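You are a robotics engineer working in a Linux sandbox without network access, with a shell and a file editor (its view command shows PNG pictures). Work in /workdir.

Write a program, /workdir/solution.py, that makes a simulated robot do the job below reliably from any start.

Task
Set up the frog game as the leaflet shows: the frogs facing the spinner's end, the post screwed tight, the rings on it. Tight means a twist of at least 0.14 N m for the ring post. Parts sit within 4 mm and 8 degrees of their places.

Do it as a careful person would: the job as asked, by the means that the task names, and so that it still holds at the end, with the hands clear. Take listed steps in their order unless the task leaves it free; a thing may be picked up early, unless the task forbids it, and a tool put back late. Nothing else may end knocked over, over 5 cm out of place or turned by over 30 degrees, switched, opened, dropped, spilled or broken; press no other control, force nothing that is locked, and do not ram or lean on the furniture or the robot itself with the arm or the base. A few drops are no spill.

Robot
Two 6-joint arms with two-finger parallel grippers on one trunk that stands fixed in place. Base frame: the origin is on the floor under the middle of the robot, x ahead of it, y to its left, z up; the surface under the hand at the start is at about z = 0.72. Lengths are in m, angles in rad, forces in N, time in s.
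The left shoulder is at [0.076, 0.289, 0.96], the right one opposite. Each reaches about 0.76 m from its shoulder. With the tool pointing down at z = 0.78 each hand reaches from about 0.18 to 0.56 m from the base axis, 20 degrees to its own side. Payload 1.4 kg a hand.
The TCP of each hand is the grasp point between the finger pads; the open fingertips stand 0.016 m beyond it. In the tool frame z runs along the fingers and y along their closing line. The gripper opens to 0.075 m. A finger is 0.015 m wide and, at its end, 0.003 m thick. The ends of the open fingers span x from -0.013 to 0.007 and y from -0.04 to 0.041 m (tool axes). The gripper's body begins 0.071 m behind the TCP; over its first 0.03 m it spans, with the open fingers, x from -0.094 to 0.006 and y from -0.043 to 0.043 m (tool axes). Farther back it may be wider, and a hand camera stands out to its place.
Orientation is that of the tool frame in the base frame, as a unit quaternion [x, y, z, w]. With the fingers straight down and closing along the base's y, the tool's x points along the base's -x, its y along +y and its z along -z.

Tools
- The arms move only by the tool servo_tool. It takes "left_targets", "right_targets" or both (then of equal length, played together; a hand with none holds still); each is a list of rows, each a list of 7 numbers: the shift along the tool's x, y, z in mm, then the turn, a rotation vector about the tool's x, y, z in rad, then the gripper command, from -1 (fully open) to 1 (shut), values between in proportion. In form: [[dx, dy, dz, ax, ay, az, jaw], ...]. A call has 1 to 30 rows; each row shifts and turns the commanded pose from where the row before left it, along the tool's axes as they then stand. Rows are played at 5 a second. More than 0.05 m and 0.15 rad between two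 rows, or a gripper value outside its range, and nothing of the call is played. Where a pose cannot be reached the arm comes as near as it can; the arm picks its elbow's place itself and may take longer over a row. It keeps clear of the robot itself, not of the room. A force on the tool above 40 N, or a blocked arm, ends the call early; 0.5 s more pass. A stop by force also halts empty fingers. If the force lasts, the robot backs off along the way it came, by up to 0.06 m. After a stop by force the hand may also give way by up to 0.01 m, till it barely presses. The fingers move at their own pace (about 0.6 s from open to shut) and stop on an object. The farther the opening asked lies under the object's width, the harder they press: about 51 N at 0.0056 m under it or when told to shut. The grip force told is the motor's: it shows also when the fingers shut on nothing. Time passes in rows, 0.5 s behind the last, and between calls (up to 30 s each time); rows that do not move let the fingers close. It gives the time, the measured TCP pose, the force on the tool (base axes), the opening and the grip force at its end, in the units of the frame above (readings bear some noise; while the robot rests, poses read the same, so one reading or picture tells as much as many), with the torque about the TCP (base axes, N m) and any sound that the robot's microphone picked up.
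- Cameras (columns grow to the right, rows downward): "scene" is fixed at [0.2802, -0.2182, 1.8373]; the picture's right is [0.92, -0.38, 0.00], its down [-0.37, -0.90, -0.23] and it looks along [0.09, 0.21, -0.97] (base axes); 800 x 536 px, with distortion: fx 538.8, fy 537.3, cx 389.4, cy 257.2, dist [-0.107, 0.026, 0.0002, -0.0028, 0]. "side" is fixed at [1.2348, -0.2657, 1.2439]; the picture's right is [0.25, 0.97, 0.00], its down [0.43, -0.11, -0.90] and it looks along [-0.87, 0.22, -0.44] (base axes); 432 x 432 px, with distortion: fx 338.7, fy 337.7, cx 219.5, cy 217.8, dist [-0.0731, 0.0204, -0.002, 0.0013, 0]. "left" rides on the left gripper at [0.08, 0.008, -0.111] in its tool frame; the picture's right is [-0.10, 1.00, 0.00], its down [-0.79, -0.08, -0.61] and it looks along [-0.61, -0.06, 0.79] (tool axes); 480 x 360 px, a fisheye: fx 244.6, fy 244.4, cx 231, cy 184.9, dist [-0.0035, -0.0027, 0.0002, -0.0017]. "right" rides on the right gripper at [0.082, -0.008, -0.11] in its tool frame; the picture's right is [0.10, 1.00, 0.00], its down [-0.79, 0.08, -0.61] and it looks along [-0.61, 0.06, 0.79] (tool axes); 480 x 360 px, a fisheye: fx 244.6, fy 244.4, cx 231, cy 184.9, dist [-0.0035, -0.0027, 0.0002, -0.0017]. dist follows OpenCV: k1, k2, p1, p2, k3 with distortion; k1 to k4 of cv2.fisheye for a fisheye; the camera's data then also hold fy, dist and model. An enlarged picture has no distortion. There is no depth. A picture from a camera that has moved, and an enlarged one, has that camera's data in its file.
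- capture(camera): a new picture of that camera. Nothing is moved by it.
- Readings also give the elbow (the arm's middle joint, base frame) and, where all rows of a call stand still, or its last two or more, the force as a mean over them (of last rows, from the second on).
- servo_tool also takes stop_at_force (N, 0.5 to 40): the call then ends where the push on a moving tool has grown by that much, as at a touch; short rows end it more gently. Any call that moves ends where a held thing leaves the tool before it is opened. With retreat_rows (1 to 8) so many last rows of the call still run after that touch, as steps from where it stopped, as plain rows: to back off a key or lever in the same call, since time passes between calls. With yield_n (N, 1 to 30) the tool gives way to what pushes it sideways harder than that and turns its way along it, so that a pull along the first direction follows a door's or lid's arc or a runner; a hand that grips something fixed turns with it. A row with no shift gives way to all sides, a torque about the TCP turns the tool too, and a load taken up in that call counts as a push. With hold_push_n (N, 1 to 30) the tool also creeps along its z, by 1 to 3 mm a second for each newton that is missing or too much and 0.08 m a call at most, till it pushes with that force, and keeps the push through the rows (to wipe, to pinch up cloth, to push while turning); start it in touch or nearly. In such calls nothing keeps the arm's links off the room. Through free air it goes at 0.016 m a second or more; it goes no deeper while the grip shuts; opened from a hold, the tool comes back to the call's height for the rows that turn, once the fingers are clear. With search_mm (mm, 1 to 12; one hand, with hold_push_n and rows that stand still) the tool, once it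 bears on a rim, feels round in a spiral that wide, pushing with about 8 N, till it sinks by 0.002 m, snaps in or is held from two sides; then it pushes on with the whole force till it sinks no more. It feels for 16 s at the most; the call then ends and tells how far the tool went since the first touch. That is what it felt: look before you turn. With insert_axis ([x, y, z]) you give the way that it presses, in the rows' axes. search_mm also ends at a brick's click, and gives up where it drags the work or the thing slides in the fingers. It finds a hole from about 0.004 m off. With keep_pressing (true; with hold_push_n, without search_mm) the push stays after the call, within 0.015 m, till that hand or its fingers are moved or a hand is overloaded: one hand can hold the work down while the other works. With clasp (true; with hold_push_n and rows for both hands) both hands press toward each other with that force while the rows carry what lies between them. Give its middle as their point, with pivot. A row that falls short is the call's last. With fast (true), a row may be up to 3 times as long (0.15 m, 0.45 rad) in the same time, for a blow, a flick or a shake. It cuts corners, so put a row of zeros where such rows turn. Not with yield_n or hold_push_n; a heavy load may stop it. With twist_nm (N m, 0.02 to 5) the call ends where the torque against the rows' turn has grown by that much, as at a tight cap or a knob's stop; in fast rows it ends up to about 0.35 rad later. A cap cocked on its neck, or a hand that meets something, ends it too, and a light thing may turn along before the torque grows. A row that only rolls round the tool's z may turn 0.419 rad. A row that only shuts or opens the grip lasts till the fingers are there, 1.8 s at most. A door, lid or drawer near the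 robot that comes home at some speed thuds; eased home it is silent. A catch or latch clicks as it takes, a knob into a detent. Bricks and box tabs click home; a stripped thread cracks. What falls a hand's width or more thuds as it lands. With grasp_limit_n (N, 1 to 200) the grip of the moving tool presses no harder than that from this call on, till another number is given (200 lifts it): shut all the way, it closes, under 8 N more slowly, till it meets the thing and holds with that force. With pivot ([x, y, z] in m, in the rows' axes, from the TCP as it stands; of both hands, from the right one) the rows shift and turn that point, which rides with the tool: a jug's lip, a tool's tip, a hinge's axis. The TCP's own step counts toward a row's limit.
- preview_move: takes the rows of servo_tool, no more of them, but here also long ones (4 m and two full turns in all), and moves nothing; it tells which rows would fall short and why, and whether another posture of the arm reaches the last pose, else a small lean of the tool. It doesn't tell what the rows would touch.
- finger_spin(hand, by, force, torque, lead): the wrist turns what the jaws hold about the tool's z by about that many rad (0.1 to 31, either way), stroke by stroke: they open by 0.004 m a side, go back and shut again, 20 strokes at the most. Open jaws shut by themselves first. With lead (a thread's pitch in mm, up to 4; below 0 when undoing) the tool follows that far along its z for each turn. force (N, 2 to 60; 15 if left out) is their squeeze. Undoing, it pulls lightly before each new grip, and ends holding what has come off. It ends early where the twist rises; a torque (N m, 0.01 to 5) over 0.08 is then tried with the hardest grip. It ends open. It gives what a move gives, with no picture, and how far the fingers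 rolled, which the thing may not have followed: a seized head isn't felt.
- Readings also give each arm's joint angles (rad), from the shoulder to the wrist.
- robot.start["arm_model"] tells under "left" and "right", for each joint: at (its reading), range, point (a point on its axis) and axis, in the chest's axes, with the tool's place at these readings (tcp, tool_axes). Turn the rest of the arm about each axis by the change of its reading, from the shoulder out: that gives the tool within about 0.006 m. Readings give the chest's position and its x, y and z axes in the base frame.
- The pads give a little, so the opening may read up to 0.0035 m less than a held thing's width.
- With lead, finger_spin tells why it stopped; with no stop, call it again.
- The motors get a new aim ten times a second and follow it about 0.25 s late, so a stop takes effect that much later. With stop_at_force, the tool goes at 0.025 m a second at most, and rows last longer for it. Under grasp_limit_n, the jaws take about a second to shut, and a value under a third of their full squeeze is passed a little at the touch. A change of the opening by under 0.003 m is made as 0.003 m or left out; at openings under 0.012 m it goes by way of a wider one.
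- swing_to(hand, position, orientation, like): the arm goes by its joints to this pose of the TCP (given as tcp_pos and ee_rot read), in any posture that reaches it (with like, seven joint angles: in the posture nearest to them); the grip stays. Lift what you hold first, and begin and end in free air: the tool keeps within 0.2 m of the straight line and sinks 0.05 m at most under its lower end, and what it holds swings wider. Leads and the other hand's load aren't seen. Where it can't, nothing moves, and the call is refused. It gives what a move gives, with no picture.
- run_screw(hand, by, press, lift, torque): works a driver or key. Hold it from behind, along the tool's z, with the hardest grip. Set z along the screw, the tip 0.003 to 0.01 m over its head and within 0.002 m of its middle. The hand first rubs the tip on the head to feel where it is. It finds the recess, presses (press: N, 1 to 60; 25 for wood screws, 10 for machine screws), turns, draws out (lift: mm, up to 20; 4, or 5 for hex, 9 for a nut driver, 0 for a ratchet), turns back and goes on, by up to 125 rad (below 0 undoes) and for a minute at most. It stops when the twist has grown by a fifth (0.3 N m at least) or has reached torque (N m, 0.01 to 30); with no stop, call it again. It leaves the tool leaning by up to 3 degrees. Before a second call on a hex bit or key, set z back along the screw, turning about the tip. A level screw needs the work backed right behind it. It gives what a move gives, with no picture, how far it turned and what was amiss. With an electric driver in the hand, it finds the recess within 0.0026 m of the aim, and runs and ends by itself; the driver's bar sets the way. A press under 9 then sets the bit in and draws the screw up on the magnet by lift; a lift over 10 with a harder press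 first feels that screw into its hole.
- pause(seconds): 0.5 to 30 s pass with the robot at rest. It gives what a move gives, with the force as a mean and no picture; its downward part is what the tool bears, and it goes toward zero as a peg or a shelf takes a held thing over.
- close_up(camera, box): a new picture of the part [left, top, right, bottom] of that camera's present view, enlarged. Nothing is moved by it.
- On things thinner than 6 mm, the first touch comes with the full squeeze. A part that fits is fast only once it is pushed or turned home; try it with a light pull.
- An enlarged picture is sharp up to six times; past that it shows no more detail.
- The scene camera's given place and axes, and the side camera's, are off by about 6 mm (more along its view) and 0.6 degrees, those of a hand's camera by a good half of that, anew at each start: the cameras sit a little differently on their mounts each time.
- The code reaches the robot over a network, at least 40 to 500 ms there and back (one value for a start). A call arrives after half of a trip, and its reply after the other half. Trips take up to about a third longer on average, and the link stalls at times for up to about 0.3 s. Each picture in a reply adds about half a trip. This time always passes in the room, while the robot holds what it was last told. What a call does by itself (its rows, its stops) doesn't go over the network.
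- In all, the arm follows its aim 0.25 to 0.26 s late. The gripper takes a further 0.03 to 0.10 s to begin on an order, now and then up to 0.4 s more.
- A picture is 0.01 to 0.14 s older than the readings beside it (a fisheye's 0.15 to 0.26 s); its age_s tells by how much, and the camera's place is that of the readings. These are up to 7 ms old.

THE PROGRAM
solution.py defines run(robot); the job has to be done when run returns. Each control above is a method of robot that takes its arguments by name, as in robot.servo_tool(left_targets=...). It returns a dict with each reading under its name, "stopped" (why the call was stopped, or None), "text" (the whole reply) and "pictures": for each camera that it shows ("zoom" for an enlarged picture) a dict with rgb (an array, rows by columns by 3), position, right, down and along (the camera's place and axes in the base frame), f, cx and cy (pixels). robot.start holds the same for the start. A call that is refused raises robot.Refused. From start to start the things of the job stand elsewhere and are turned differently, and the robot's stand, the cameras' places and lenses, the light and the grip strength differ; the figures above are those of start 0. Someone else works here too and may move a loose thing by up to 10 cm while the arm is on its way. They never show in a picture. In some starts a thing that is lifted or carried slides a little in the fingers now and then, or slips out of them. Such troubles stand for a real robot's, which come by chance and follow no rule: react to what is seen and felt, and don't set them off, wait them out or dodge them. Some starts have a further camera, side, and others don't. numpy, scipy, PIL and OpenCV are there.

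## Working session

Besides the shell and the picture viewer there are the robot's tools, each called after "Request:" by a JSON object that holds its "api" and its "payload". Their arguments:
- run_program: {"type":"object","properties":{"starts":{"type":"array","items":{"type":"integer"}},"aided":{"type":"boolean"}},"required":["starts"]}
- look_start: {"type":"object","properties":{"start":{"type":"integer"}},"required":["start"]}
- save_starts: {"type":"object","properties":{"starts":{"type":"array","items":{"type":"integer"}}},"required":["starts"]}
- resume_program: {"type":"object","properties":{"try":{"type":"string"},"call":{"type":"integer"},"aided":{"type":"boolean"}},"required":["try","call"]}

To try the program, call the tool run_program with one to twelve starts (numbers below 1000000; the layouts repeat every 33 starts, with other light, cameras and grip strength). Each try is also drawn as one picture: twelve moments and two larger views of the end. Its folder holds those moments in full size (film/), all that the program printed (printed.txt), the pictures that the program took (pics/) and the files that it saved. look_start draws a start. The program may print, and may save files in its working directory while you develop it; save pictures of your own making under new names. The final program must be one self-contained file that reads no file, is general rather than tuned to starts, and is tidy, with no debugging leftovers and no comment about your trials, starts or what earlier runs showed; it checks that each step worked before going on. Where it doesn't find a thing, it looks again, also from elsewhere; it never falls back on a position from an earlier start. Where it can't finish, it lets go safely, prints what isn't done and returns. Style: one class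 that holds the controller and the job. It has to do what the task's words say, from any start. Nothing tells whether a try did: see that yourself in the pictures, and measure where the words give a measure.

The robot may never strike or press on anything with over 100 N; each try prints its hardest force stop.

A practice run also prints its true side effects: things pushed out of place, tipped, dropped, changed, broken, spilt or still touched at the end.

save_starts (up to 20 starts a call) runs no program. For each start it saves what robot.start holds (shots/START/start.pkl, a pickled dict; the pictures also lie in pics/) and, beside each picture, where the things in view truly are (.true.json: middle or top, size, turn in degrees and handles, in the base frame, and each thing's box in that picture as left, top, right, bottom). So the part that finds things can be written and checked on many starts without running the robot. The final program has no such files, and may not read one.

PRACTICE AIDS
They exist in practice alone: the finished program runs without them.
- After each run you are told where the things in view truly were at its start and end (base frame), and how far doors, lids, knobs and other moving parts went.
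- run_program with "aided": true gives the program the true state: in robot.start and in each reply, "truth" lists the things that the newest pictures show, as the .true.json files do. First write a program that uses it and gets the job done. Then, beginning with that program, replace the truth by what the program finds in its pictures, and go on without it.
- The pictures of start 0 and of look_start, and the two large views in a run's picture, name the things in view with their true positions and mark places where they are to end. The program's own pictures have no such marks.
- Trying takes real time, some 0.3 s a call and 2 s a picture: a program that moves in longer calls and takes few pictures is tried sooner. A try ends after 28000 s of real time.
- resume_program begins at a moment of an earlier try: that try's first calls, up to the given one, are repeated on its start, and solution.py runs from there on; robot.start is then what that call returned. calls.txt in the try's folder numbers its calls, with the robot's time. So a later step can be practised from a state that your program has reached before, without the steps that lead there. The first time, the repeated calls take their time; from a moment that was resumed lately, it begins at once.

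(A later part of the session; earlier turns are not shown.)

```bash
cd /workdir && sed -n 1,290p src/h_handle.py
```

```text
    # ------------------------------------------------------------ planning

    def rate(self, arm, tools, openings, lift, maps):
        """What it costs to work at each tool pose, coming from lift above it; infinite where the arm cannot."""
        costs = np.full(len(tools), np.inf)
        good = np.flatnonzero(tools[:, 2, 2] < -0.1)
        room = np.minimum(self.joints(arm, tools[good])[1], self.joints(arm, shift(z=lift) @ tools[good])[1])
        good, room = good[room > 0.04], room[room > 0.04]
        for first in range(0, len(good), 500):
            some = good[first:first + 500]
            free = self.clearance(arm, tools[some], maps, openings[some]) > 0
            costs[some] = np.where(free[0], 2.0 * ~free[1] + 0.5 * ~free[2] + 0.2 / room[first:first + 500]
                                   + 2 * (1 + tools[some, 2, 2]), np.inf)
        return costs

    def rate_places(self, arm, kind, places, lift, maps, grips=slice(None), letting_go=False):
        """The cost of each grip (columns) at each place of a part (rows)."""
        openings = kind.widths[grips] + LET_GO if letting_go else kind.openings[grips]
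        tools = (np.asarray(places)[:, None] @ kind.grips[grips]).reshape(-1, 4, 4)
        return self.rate(arm, tools, np.tile(openings, len(places)), lift, maps).reshape(len(places), -1)

    def rate_step(self, step, maps):
        """The cost of a step for each arm, turn of the part and grip."""
        puts = np.full((2, len(step.kind.symmetry), len(step.kind.grips)), np.inf)
        goals = step.base.T @ step.place @ step.kind.symmetry
        for arm, put in zip(self.arms, puts):
            put[:, step.grips] = np.max([self.rate_places(arm, step.kind, goals @ S, step.lift, maps, step.grips, True)
                                         for S in step.sweep], axis=0)
        return puts

    def rate_picks(self, thing, maps):
        """The cost of taking a thing, for each arm and grip."""
        return np.array([self.rate_places(arm, thing.kind, [thing.T], HOVER, maps)[0] + thing.kind.costs
                         + thing.wear[arm.hand] + 0.3 * arm.parked for arm in self.arms])

    def plan(self, thing, step, clear_of=()):
        """The cheapest way to begin taking a thing to its place: straight there, or to a rest for a new grip.

        With clear_of, some reliefs, it is always to a rest where these are not in the way.
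        """
        kind, maps = thing.kind, self.maps([thing])
        picks, puts = self.rate_picks(thing, maps)[:, None], self.rate_step(step, maps)
        side, way, grip = np.unravel_index(np.argmin(picks + puts), puts.shape)
        best = Record(cost=np.inf if clear_of else (picks + puts).min(), thing=thing, arm=self.arms[side], grip=grip,
                      turn=kind.symmetry[way], rest=None)
        if best.cost > 7 and kind.name not in (*BOARDS, 'deck') and np.isfinite(picks).any():
            rests, down, up = self.rate_rests(thing, self.maps([thing], clear_of))
            up = up + np.where(kind.costs < ROUGH, kind.costs, np.inf)
            onward = (up + puts.min(1, keepdims=True)).min((0, 2))
            for _ in range(3 if len(rests) else 0):
                via = down + onward[:, None] + REGRIP
                costs = picks + via
                if costs.min() < best.cost:
                    side, way, grip = np.unravel_index(np.argmin(costs), costs.shape)
                    best = Record(cost=costs.min(), thing=thing, arm=self.arms[side], grip=grip, rest=rests[way])
                onward = (up + via.min(1, keepdims=True)).min((0, 2))
        return best

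    def rate_rests(self, thing, maps):
        """Poses in which to set a thing down, and for each arm, pose and grip the costs of that and of taking it up.

        A thing that has tipped over may also be laid as it lies, or be let go on an edge so that it rocks upright.
        """
        kind, spots = thing.kind, self.free_spots(thing, maps)
        tipped = bool(kind.falls and thing.T[2, 2] < 0.9)
        steady = kind.rests + [shift(z=-TABLE) @ thing.T] * tipped
        edges = [lying(kind.model, lean) for lean in (25 * X, -34 * X, 28 * Y, -28 * Y)] * tipped
        rests, table = [], []
        for rest in steady + edges:
            tools = rest @ kind.grips
            above = self.clearance(self.arms[0], shift(x=0.5, z=TABLE) @ tools, height_maps([]), kind.openings)[0] > 0
            grips = np.flatnonzero(above & (tools[:, 2, 2] < -0.1) & ((kind.costs < ROUGH) | (rest is kind.rests[0])))
            places = np.array([pose(spot) @ S @ shift(*-apply(rest, kind.middle)[:2]) @ rest
                               for spot in spots for S in turns(Z, 12)]).reshape(-1, 4, 4)
            costs = np.full((2, len(places), len(tools)), np.inf)
            for arm, cost in zip(self.arms, costs if spots else ()):
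                cost[:, grips] = self.rate_places(arm, kind, places, HOVER, maps, grips)
            rests.append(places)
            table.append(costs)
        return (np.concatenate(rests), np.concatenate(table, 1),
                np.concatenate(table[:len(steady)] + table[:1] * len(edges), 1))

    def free_spots(self, thing, maps):
        """Roomy spots, well apart, on the part of the table where the kit was laid out: most on the thing's side."""
        taken = (maps[0] > TABLE + MM) | ~self.mat
        room = cv2.distanceTransform((~taken).astype(np.uint8), cv2.DIST_L2, 5) * CELL
        places = (np.indices(MAP_SIZE).transpose(1, 2, 0) + 0.5) * CELL + MAP_LOW
        worth = np.where(room > thing.kind.radius + 0.004, np.minimum(room, 0.07) + 0.1 - 0.1 * places[..., 0], 0)
        near = (places[..., 1] > self.tray.T[1, 3]) == (thing.T[1, 3] > self.tray.T[1, 3])
        spots = []
        for side in [near] * 9 + [~near] * 3:
            best = np.unravel_index(np.argmax(worth * side), worth.shape)
            if worth[best] > 0:
                worth[np.linalg.norm(places - places[best], axis=2) < 0.05] = 0
                spots.append((*places[best], TABLE))
        return spots

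    def mark_mat(self):
        """Notes the area among the things as they were found: that much is surely table."""
        corners = np.concatenate([apply(thing.T, thing.kind.model.corners)[:, :2] for thing in self.standing()])
        self.mat = np.zeros(MAP_SIZE, np.uint8)
        cv2.fillConvexPoly(self.mat, cv2.convexHull(((corners - MAP_LOW) / CELL).astype(np.int32)[:, ::-1].copy()), 1)
        self.mat = self.mat > 0

    # ------------------------------------------------------------ taking and setting down

    def reach_over(self, arm, T, lift):
        """A tool pose raised by lift, or by as much of it as the arm can."""
        tools = np.array([shift(z=z) @ T for z in np.linspace(lift, 0, 9)])
        return tools[np.argmax(self.joints(arm, tools)[1] > 0.03)]

    def grasp(self, arm, thing, index):
        """Looks at a thing from over one of its grips and shuts the hand on it; gives whether it is then held."""
        kind = thing.kind
        grip, width, opening = kind.grips[index], kind.widths[index], kind.openings[index]
        wear = self.wear_out(arm, thing, index)
        corners, skin, planned = apply(thing.T, kind.model.corners), apply(thing.T, kind.skin), thing.T @ grip
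        lift = np.clip(corners[:, 2].max() + 0.012 - apply(planned, PAD * MM)[2], 0.03, 0.065)
        hover = self.reach_over(arm, planned, lift)
        wide = max(opening, 60 * MM)
        wide = wide if self.clearance(arm, hover[None], self.maps(), wide)[1] > 0 else opening
        self.take_over(arm)
        blind = self.in_sight(skin, (hover @ arm.mount)[:3, 3], [thing]).mean() < 0.4
        face = thing.T[:3, :3] @ kind.face
        aside = (blind or face.any()) and self.go_and_see(skin, 0.21, [arm], [thing], face=face)
        if not aside:
            self.travel(arm, hover, wide)
        fit = self.locate(arm, self.shoot(arm, around(corners, 0.02)), thing, 0.014)
        if not fit.good:
            self.lose(thing)
        seen = fit.T
        self.update(thing, seen, grip[:3, 3])
        goal = seen @ grip
        moved = gap(planned, goal)
        if np.linalg.norm(moved[:3]) > 0.015 or np.linalg.norm(moved[3:]) > 0.15 or not np.isfinite(
                self.rate_places(arm, kind, [thing.T], 0.02, self.maps([thing]), [index])[0, 0]):
            thing.wear[arm.hand] = wear
            return False
        hover, rough = pose(Z * (hover - goal)[2, 3]) @ goal, kind.costs[index] >= ROUGH
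        if aside:
            self.travel(arm, hover, opening)
            if not blind:
                goal = self.see_edge_on(arm, thing, seen) @ grip
        else:
            self.glide(arm, hover, speed=0.5, opening=opening)
        self.glide(arm, shift(z=-1.5 * MM * rough) @ goal, speed=0.4, free=not rough)
        self.settle(arm, goal, (3 if rough else 1.3) * MM)
        self.note('at grip', index=index, closing=np.degrees(np.arctan2(grip[1, 1], grip[0, 1])), miss=gap(goal, self.tool(arm)) / ([MM] * 3 + [DEG] * 3))
        self.jaws(arm, 0.0)
        self.note('shut', width=arm.width / MM, force=self.reply[arm.hand + '_grip_force'], miss=gap(goal, self.tool(arm)) / ([MM] * 3 + [DEG] * 3))
        if not (4 * MM if rough else width - 4 * MM) < arm.width < width + 2 * MM:
            self.jaws(arm, opening)
            self.glide(arm, hover, speed=0.5)
            return False
        thing.wear[arm.hand], arm.index, arm.source = wear, index, thing.T
        arm.grip = arm.taken = inverse(nudge(grip, gap(goal, self.tool(arm)) * (1, 0, 1, 0, 1, 0)))
        arm.held, arm.idle_bias, arm.held_width, arm.aim, arm.origin = thing, arm.bias, width, arm.q, goal
        arm.least_width, arm.unsure, arm.failures = EMPTY if rough else max(arm.width - 3 * MM, EMPTY), False, 0
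        return True

    def see_edge_on(self, arm, board, T):
        """The pose T of a board, corrected across its thickness by a look along it."""
        model, screens = board.kind.model, self.screens(arm, [board])
        view = self.shoot(arm, around(apply(T, model.corners), 0.02))
        fit = max((refine(view, model, U, U, spread((0.7, 3, 0.7), (0.7, 0.3, 1)), screens)
                   for U in (T @ shift(y=y * MM) for y in range(-6, 7, 3))), key=lambda fit: fit.support)
        self.note('edge-on', view, model, fit, screens, off=gap(T, fit.T) / ([MM] * 3 + [DEG] * 3))
        return fit.T if fit.support > KNOWN and fit.count > 25 else T

    def wear_out(self, arm, thing, index):
        """Makes a grip, and those like it, dearer for the next plan; gives the wear as it was before."""
        grips, wear = thing.kind.grips, thing.wear[arm.hand]
        apart = np.linalg.norm((grips - grips[index])[:, :3] * (1, 1, 1, 20), axis=(1, 2))
        thing.wear[arm.hand] = wear + 2 * np.exp(-apart ** 2 / 0.2)
        return wear

    def lift(self, arm):
        arm.held.placed, arm.held.rack, arm.held.relief = False, None, None
        self.glide(arm, self.reach_over(arm, self.tool(arm), 0.06), speed=0.25)

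    def in_hand(self, arm, shifts, turns):
        """Information on the held thing's pose, from how far it may shift and turn about the pads (tool axes)."""
        slopes = np.eye(6)
        slopes[:3, 3:] = np.cross(np.eye(3), apply(inverse(arm.taken), PAD * MM)).T
        slopes = np.kron(np.eye(2), arm.taken[:3, :3]) @ slopes
        return slopes.T @ spread(shifts, turns) @ slopes

    def see_held(self, arm, view):
        """Corrects the pose of the held thing in the hand, by much only if it has clearly slid; gives the fit."""
        kind, tool, screens = arm.held.kind, self.tool(arm), self.screens(arm, self.things)
        T = tool @ arm.taken
        fit, slid = [refine(view, kind.model, T, T, trust, screens, blurs) for trust, blurs in (
            (self.in_hand(arm, (1.2, 0.4, 1.5), (0.4, 0.5, 0.4)), (4, 2.5, 1.5, 0.8)),
            (self.in_hand(arm, (4, 0.4, 4), (0.5, 4, 0.5)), (12, 8, 5, 3, 2, 1.3, 0.8)))]
        unseen = unit(T[:3, 3] - view.camera[:3, 3]) @ (apply(slid.T, kind.middle) - apply(T, kind.middle))
        doubt = 0.035 + 0.6 * np.linalg.norm(gap(T, slid.T)[3:]) + 0.012 * abs(unseen) / MM
        if slid.support > max(fit.support + doubt, 0.45) and not kind.face.any():
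            fit, arm.taken = slid, inverse(tool) @ slid.T
        self.note('held ' + kind.name, view, kind.model, fit, screens, off=gap(T, fit.T) / ([MM] * 3 + [DEG] * 3), slid=fit is slid)
        if fit.support > 0.45:
            arm.grip = inverse(tool) @ fit.T
        arm.held.T = tool @ arm.grip
        return fit.support

    def watch(self, arm, step, goal):
        """Has the other arm see from the side how a part sits in this hand, over its place; gives whether it did."""
        kind, tool, seen = arm.held.kind, self.tool(arm), None
        other = next(other for other in self.arms if other is not arm)
        with contextlib.suppress(RuntimeError):
            if self.go_and_see(apply(tool @ arm.grip, kind.skin), 0.28, [other], face=tool[:3, 1], beside=arm):
                view = self.shoot(other, around(apply(goal, kind.model.corners), max(0.05, 0.1 - kind.radius)))
                seen, screens = self.see_base(other, view, step.base), self.screens(other, [arm.held])
        self.park(other)
        if seen is None:
            self.note('watch none')
            return False
        tool = seen @ step.place @ inverse(goal) @ tool
        trust, reach = self.in_hand(arm, (12, 0.5, 12), (0.5, 8, 0.5)), 0.012 / pixel_size(view, tool[:3, 3])
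        guesses = [tool @ at(*PAD) @ spin(Y * angle * DEG) @ at(*-PAD) @ arm.grip for angle in range(-16, 17, 4)]
        fit = max((refine(view, kind.model, slide(view, kind.model, T, reach, 3, screens)[1], T, trust, screens)
                   for T in guesses), key=lambda fit: fit.support * (fit.share > 0.35))
        self.note('watch', view, kind.model, fit, screens, off=gap(tool @ arm.grip, fit.T) / ([MM] * 3 + [DEG] * 3))
        if fit.support < 0.62 or fit.share < 0.35:
            return False
        arm.grip = arm.taken = inverse(tool) @ fit.T
        return True

    def let_go(self, arm, T):
        """Opens the hand round a thing that now rests at T, and rises clear of it."""
        thing, arm.held, arm.bias = arm.held, None, arm.idle_bias
        thing.T = T
        self.relax(arm, min(arm.held_width + LET_GO, OPEN))
        lift = apply(T, thing.kind.model.corners)[:, 2].max() + 0.015 - apply(self.tool(arm), PAD * MM)[2]
        arm.aim = arm.q
        self.glide(arm, self.reach_over(arm, self.tool(arm), np.clip(lift, 0.03, 0.07)), speed=0.4)

    def set_down(self, arm, T):
        """Stands the held thing on the table at T."""
        kind = arm.held.kind
        self.travel(arm, shift(z=0.02) @ T @ inverse(arm.grip))
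        self.see_held(arm, self.shoot(arm, around(apply(self.tool(arm) @ arm.grip, kind.model.corners), 0.015)))
        self.glide(arm, shift(z=0.006) @ T @ inverse(arm.grip), speed=0.3)
        self.press(arm, (T, np.zeros(6), 2), (T, wrench(-1.5 * T[2, :3], kind.middle), 2))
        self.let_go(arm, resting(kind, self.tool(arm) @ arm.grip))

    def put_back(self, arm):
        """Lowers the held thing, however it hangs, at the spot that it came from, and lets it go."""
        thing, T = arm.held, arm.origin @ arm.grip
        arm.least_width, arm.grip = EMPTY, inverse(arm.origin) @ shift(z=-0.03) @ T
        self.travel(arm, self.reach_over(arm, arm.origin, 0.05))
        for height in np.linspace(0.04, 0, 6):
            self.glide(arm, self.reach_over(arm, arm.origin, height), speed=0.3, free=False)
            if (self.tool(arm) - self.tool(arm, arm.aim))[2, 3] > 4 * MM:
                break
        self.let_go(arm, T)
        thing.T, thing.lost = arm.source, True

    # ------------------------------------------------------------ bringing the tray within reach

    def strain(self, T, picks):
        """How hard the boards are to put in with the tray at T, given the cost of each grip at the rack."""
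        total = 0.0
        for name, base, place in (step for step in STEPS if step[0] in BOARDS):
            kind, least = self.kinds[name], np.inf
            goals = shift(z=0.025) @ T @ (DECK if base == 'deck' else np.eye(4)) @ place @ kind.symmetry
            for arm, costs in zip(self.arms, picks[name]):
                tools = goals[:, None] @ kind.grips[np.isfinite(costs)]
                room = self.joints(arm, tools)[1]
                least = np.min(costs[np.isfinite(costs)] + 2 * (1 + tools[..., 2, 2]) + 0.2 / np.maximum(room, 0.1)
                               + 20 * np.maximum(0.1 - room, 0), initial=least)
            total += np.clip(least - EASY, 0, 30)
        return total

    def plan_drag(self):
        """The pull at one of its walls that helps the most and leaves the tray near its place; None if none helps."""
        tray, kind, maps = self.tray, self.tray.kind, self.maps([self.tray])
        picks = {name: np.min([self.rate_picks(board, self.maps([board])) for board in self.loose(name)], axis=0)
                 for name in BOARDS}
        best, grabs = Record(cost=self.strain(tray.T, picks) - 0.6, way=None), self.rate_picks(tray, maps)
        pads, rim = np.round(kind.grips[:, :3] @ np.r_[PAD * MM, 1], 4), kind.model.rows[:, :3] * (1, 1, 0)
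        for point in np.unique(pads, axis=0) if best.cost > 0 else ():
            costs = np.where((pads == point).all(1), grabs, np.inf)
            side, grip = np.unravel_index(np.argmin(costs), costs.shape)
            for S in turns(Z, 24) if costs.min() < 5 else ():
                places = [tray.T]
                for length in np.arange(1, 8) * 0.01:
                    places.append(dragged(places[-1], point, 0.01 * S[:3, 0]))
                    moved = gap(self.home, places[-1])
                    if (np.linalg.norm(moved[:2]) > 0.038 or abs(moved[5]) > 20 * DEG
                            or headroom(maps, apply(places[-1], rim))[1].min() < -MM):
```

```bash
cd /workdir && sed -n 290,560p src/h_handle.py
```

```text
                            or headroom(maps, apply(places[-1], rim))[1].min() < -MM):
                        break
                    cost = self.strain(places[-1], picks) + 0.1 * costs.min() + 8 * length
                    if cost < best.cost and np.isfinite(
                            self.rate_places(self.arms[side], kind, places, HOVER, maps, [grip])).all():
                        best = Record(cost=cost, arm=self.arms[side], grip=grip, point=point, way=length * S[:3, 0])
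        return None if best.way is None else best

    def drag(self, arm, point, way):
        """Slides the held tray by a point of it, pulling just as hard as that takes."""
        start, length = resting(self.tray.kind, self.tool(arm) @ arm.grip), np.linalg.norm(way)
        pull, gone, T = 4 * unit(way), 0.0, start
        while gone < length - MM and np.linalg.norm(pull) < 22:
            goal = dragged(start, point, unit(way) * min(gone + 5 * MM, length + 2 * MM))
            goal = turned(goal, [wrap(heading(T) - heading(goal)) / DEG], point)[0]
            self.press(arm, (goal, wrench(pull @ goal[:3, :3], point), 2))
            T = self.tool(arm) @ arm.grip
            pull = pull + 160 * (apply(goal, point) - apply(T, point)) * (1, 1, 0)
            gone = (apply(T, point) - apply(start, point)) @ unit(way)
            self.note('drag', pull=pull, gone=gone / MM, off=gap(start, T) / ([MM] * 3 + [DEG] * 3))
        self.press(arm, (resting(self.tray.kind, T), np.zeros(6), 4))
        self.let_go(arm, resting(self.tray.kind, self.tool(arm) @ arm.grip))

    # ------------------------------------------------------------ putting parts in

    def aim_at(self, arm, step, over):
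        """Looks at the held part and at its place, and brings it to over(place); gives the place as it was seen."""
        kind = arm.held.kind
        goal = step.base.T @ step.place
        for again in range(3):
            held = apply(self.tool(arm) @ arm.grip, kind.model.corners)
            view = self.shoot(arm, np.r_[held, around(apply(goal, kind.model.corners), max(0.03, 0.1 - kind.radius))])
            taken, support = arm.taken, self.see_held(arm, view)
            seen = self.see_base(arm, view, step.base)
            if seen is None:
                self.lose(step.base)
            self.update(step.base, seen, step.place[:3, 3])
            goal = seen @ step.place
            doubt = (support < 0.56 or step.tries > (1 if kind.name in (*BOARDS, 'spinner') else 2)
                     or (kind.name in ('leg', 'spinner') and arm.taken is not taken))
            watched = doubt and not again and kind.name in (*ENTRIES, 'spinner') and self.watch(arm, step, goal)
            if support < 0.4 and not (watched or again) and kind.name in SMALL_PARTS and step.tries < 3:
                arm.unsure = True
                raise RuntimeError(f'the {kind.name} is not seen in the hand as it was taken')
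            tool = over(goal) @ inverse(arm.grip)
            way = np.linalg.norm((tool - self.tool(arm))[:2, 3])
            self.glide(arm, tool, speed=0.4)
            if way < 5 * MM:
                break
        self.settle(arm, tool, 1.5 * MM)
        return goal

    def jiggle(self, arm, T, down, stir):
        """Bears lightly on the held part at T and stirs it ever harder, so that it finds its seat."""
        sizes, angles = np.r_[np.linspace(0.3, 1, 26), 0.5, 0], np.arange(28) * np.pi / 4
        self.press(arm, *[(T, wrench(np.r_[size * np.multiply(stir, (np.cos(angle), np.sin(angle))), -down]), 1)
                          for size, angle in zip(sizes, angles)])

    def insert(self, arm, step):
        """Puts the held part into its socket: it lands on one corner, slides till that is caught, and comes upright."""
        kind = arm.held.kind
        depth, half, lean, skew = ENTRIES[kind.name]
        depth, half = depth * MM, np.array(half) * MM
        inset = np.array((3.5, 2.5) if kind.face.any() else (4.2, 4.2)) * MM

        def entering(place, sides, height, short=0.0, shares=(1, 1, 1)):
            corner, angles = np.r_[sides * half, 0], np.r_[sides * lean, sides.prod() * skew] * shares * DEG
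            tilt = spin(Z * angles[2]) @ spin(Y * angles[0]) @ spin(-X * angles[1])
            return place @ pose(corner + np.r_[-short * sides * inset, height]) @ tilt @ pose(-corner)

        goal = step.base.T @ step.place
        ways = np.array(list(itertools.product((1, -1), repeat=2)))
        tools = np.array([entering(goal, sides, depth, 1) @ inverse(arm.grip) for sides in ways])
        costs = self.rate(arm, tools, np.full(4, arm.width), 0.01, self.maps())
        for k, sides in enumerate(ways):
            give = self.give(arm, tools[k], apply(goal, np.r_[sides * half, 0])) @ goal[:3, :2] @ (sides * (1, 0.5))
            costs[k] += 3 * unit(give)[2]
        sides = ways[np.argsort(costs)[(step.tries - 1) % max(1, np.isfinite(costs).sum())]]
        self.travel(arm, entering(goal, sides, depth + 0.015, 1) @ inverse(arm.grip))
        goal = self.aim_at(arm, step, lambda place: entering(place, sides, depth + 0.003, 1))
        low, high, edge = np.r_[sides * half, 0], np.r_[sides * half * (-1, 1), 0], np.r_[sides * half * (0, 1), 0]
        along, across, rim = sides[0] * X, sides[1] * Y, depth - 4.5 * MM

        def miss(corners):
            return apply(inverse(goal) @ self.tool(arm) @ arm.grip, corners) - corners

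        def within(height):
            return miss([low, high])[:, 2].max() < height and np.abs(miss([low, high])[:, 1]).max() < 7 * MM

        def tell(tag):
            T = inverse(goal) @ self.tool(arm) @ arm.grip
            self.note(f'{tag:8}', low=(apply(T, low) - low) / MM * np.r_[sides, 1], high=(apply(T, high) - high) / MM * np.r_[sides, 1],
                      rot=turn_of(T) / DEG, sides=sides)
        tell('over')
        self.press(arm, (entering(goal, sides, rim, 1), np.zeros(6), 4))
        tell('landed')
        inward = 3 * along + 0.8 * across if kind.face.any() else 2.5 * (along + across)
        self.press(arm, (entering(goal, sides, rim, -0.3), wrench(0.3 * inward - 1.6 * Z, low), 4),
                   (entering(goal, sides, rim, -0.5), wrench(inward - 1.8 * Z, low), 4))
        tell('corner')
        beyond = 0.5
        for _ in range(2 if kind.name == 'leg' else 0):
            if miss(low)[2] > rim:
                beyond = beyond + np.clip(0.6 - sides * miss(low)[:2] / inset, 0, 0.7)
                self.press(arm, (entering(goal, sides, rim, -beyond), wrench(inward - 1.5 * Z, low), 4))
                tell('further')
        levelling = wrench(0.8 * inward, low) + wrench(-2.8 * Z, edge)
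        self.press(arm, (entering(goal, sides, rim, -0.5, (0, 1, 1)), levelling, 5))
        tell('level')
        self.press(arm, (entering(goal, sides, rim, 0, (0, 1, 0)), wrench(0.5 * along + 2 * across - 2.5 * Z, edge), 5))
        tell('edge')
        self.press(arm, (entering(goal, sides, rim, 0, 0), wrench(0.3 * along + across - 2.5 * Z, edge), 6))
        tell('upright')
        if within(max(depth - 3.5 * MM, 3.5 * MM)):
            self.press(arm, (goal, wrench(-2.5 * Z), int(depth / 0.006) + 1))
            tell('home')
            if not within(min(0.4 * depth, 4 * MM)):
                self.jiggle(arm, goal, 2.5, (1.3, 1.3))
                tell('jiggled')
            if within(max(0.42 * depth, 3.2 * MM)):
                return True
        self.relax(arm)
        self.glide(arm, shift(z=depth + 0.01) @ goal @ inverse(arm.grip), speed=0.3)
        return False

    def lower(self, arm, step):
        """Lowers the held part straight onto its pegs, stud or forks, and stirs it till it sinks."""
        kind = arm.held.kind
        mouth, force, stir = LOWERINGS[kind.name]
        mouth, stir = mouth * MM, np.array(stir) * min(0.85 + 0.15 * step.tries, 1.6)
        goal = step.base.T @ step.place
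        self.travel(arm, shift(z=mouth + 0.012) @ goal @ inverse(arm.grip))
        goal = self.aim_at(arm, step, lambda place: shift(z=mouth + 0.004) @ place)

        def height():
            return apply(inverse(goal) @ self.tool(arm) @ arm.grip, kind.middle)[2] - kind.middle[2]

        def tell(tag):
            self.note(f'{tag:8}', off=gap(goal, self.tool(arm) @ arm.grip) / ([MM] * 3 + [DEG] * 3))
        tell('over')
        self.press(arm, (goal @ shift(z=mouth - 0.005), np.zeros(6), 4),
                   (goal @ shift(z=mouth / 3), wrench(-force / 2 * Z), 3))
        tell('landed')
        if height() > 0.55 * mouth:
            self.jiggle(arm, goal @ shift(z=0.7 * mouth), force, stir)
            tell('jiggled')
        self.press(arm, (goal, wrench(-1.5 * force * Z), 3))
        tell('home')
        home = height() < 0.5 * mouth
        if not home:
            self.relax(arm)
            self.glide(arm, shift(z=mouth + 0.01) @ goal @ inverse(arm.grip), speed=0.3)
        return home

    # ------------------------------------------------------------ screwing

    def run_down(self, arm, twists):
        """Turns the held post clockwise by its shaft till it sits and the fingers slip; notes each stroke's twist."""
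        seat = upright(self.tool(arm) @ arm.grip)
        angles, opening, rest = np.arange(-22, 23) * 0.1, arm.held_width + LET_GO, np.zeros(6)
        tools = np.array([seat @ spin(-Z * angle) @ inverse(arm.grip) for angle in angles])
        costs = self.rate(arm, tools, np.full(len(tools), opening), 0.005, self.maps())
        stops = np.r_[angles[0], angles[(costs > max(2, costs[22] + 1)) | np.isinf(costs)], angles[-1]]
        last = max(stops[stops > 0].min() - 0.1, 0.5)
        first = max(stops[stops < 0].max() + 0.1, last - 2.4)
        angle, total, slips, least = 0.0, 0.0, 0, 0 if twists else 15
        while True:
            self.press(arm, (seat @ spin(-Z * angle), wrench(-2 * Z), 2),
                       (seat @ spin(-Z * last), rest, int((last - angle) / 0.14) + 1))
            twists.append(arm.twist)
            total, angle = total + last - angle, first
            slips += total > least and arm.twist > np.median(twists[:8]) + SNUG
            self.note('stroke', total=total, M=arm.twist, first=first, last=last)
            if slips > 1 or total > least + 9:
                return
            self.jaws(arm, opening)
            self.press(arm, *[(seat @ spin(-Z * first), rest, rows) for rows in (int((last - first) / 0.14) + 1, 1)])
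            self.learn(arm)
            self.jaws(arm, 0.0)

    def grasp_post(self, post, grips, sweep):
        """Takes the post on its stud by one of these grips, with room to turn by sweep; gives the arm."""
        for _ in range(4):
            places, maps = [post.T @ spin(-Z * angle) for angle in np.linspace(0, sweep, 3)], self.maps([post])
            costs = np.array([self.rate_places(arm, post.kind, places, HOVER, maps, grips).max(0) + arm.parked
                              + (2 * post.kind.costs + post.wear[arm.hand])[grips] for arm in self.arms])
            side, index = np.unravel_index(np.argmin(costs), costs.shape)
            if np.isfinite(costs.min()) and self.grasp(self.arms[side], post, grips[index]):
                return self.arms[side]
        raise RuntimeError('the post could not be taken on its stud')

    def find_turn(self, arm, post):
        """Sees how the foot of the post is turned."""
        view = self.shoot(arm, around(apply(post.T, post.kind.model.corners), 0.01))
        fit = hunt(view, post.kind.model, turned(post.T, range(0, 60, 10)), 0.008, spread(2, (0.5, 0.5, 10)),
                   self.screens(arm, [post]), 10)
        self.note('turn', view, post.kind.model, fit, yaw=np.degrees(heading(fit.T)) % 60)
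        post.T = pose(post.T[:3, 3], upright(fit.T)[:3, :3])

    def tighten(self, arm, twist):
        """Turns the post, held by its foot, in small steps till this twist is felt; gives whether it was."""
        seat = self.tool(arm) @ arm.grip
        for angle in np.arange(1, 11) * 0.02:
            self.press(arm, (seat @ spin(-Z * angle), np.zeros(6), 1))
            self.note('tighten', angle=angle, M=arm.twist, w=arm.width / MM)
            if arm.twist > twist:
                return True
        return False

    def screw_on(self, step):
        """Screws the post, which stands on its stud, down and then tight; gives whether it got tight."""
        post = step.part
        arm = self.holder() or self.grasp_post(post, step.grips, STROKE)
        post.placed = True
        self.run_down(arm, step.twists)
        self.let_go(arm, step.base.T @ step.place)
        for _ in range(3):
            self.find_turn(arm, post)
            arm = self.grasp_post(post, np.flatnonzero(post.kind.widths == POST_FOOT * MM), 0.2)
            tight = self.tighten(arm, np.median(step.twists[:8]) + TIGHT)
            self.let_go(arm, post.T)
            if tight:
                return True
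        return False

    def lower_ring(self, arm, step):
        """Takes the held ring, which is on the post, as far down as there is room for the hand."""
        goal = step.base.T @ step.place
        heights = np.arange(0, (step.seat - step.place)[2, 3], -2 * MM)
        tools = np.array([shift(z=z) @ goal @ inverse(arm.grip) for z in heights])
        costs = self.rate(arm, tools, np.full(len(tools), arm.held_width + LET_GO), 0.0, self.maps())
        lowest = max(np.argmax(np.r_[costs, np.inf] > costs[0] + 1.5) - 1, 0)
        self.note('ring', down=heights[lowest] / MM, left=(heights[lowest] - heights[-1]) / MM)
        self.press(arm, (shift(z=heights[lowest]) @ goal, np.zeros(6), 2 + lowest // 3))

    def inspect(self, arm, thing, step):
        """Looks whether a part that was let go sits at its place; else notes where it is, or that it is lost."""
        kind, spins, eyes = thing.kind, thing.kind.name == 'spinner', []
        corners, skin = apply(thing.T, kind.model.corners), apply(thing.T, kind.skin)
        for again in range(3):
            if again or spins or kind.face.any():
                self.go_and_see(skin, 0.21, [arm], [thing], eyes, thing.T[:3, :3] @ kind.face)
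            view = self.shoot(arm, np.r_[corners, around(thing.T[:3, 3], 0.06)])
            eyes.append(view.camera[:3, 3])
            seen, screens = self.see_base(arm, view, step.base), self.screens(arm, [thing])
            seat = (step.base.T if seen is None else seen) @ step.seat
            seats = [seat @ S for S in turns(X, 24)[:6 if spins else 1]]
            home = max((refine(view, kind.model, T, T, in_frame(spread((1.5, 1.5, 0.8), (0.5, 0.5, 1)), T), screens)
                        for T in seats), key=lambda fit: fit.support)
            guesses = [shift(z=share * step.depth) @ home.T for share in (0.5, 1)]
            guesses += [pose(seat[:3, :3] @ (0, y, -0.011)) @ home.T for y in (-0.013, 0.013) if spins]
            other = max((hunt(view, kind.model, [T], 0.01, spread(3, 4), screens, level=False) for T in guesses),
                        key=lambda fit: fit.support)
            fit = other if other.support > home.support + 0.04 else home
            off = np.abs(apply(fit.T, kind.feet) - apply(seat, kind.feet)).max(0)
            astray = off[2] > 0.55 * step.depth or off[:2].max() > 6 * MM
            self.note('inspect', view, kind.model, home, screens, off=gap(seat, home.T) / ([MM] * 3 + [DEG] * 3))
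            self.note('  other', view, kind.model, other, screens, off=gap(seat, other.T) / ([MM] * 3 + [DEG] * 3), z=off / MM, astray=astray)
            if fit.support > KNOWN + 0.1 * (not again) and not astray:
                return True
            if fit.support > KNOWN and again and not self.overlaps(kind, fit.T, [thing]):
                thing.T = fit.T
                return False
        thing.lost = True
        return False
```

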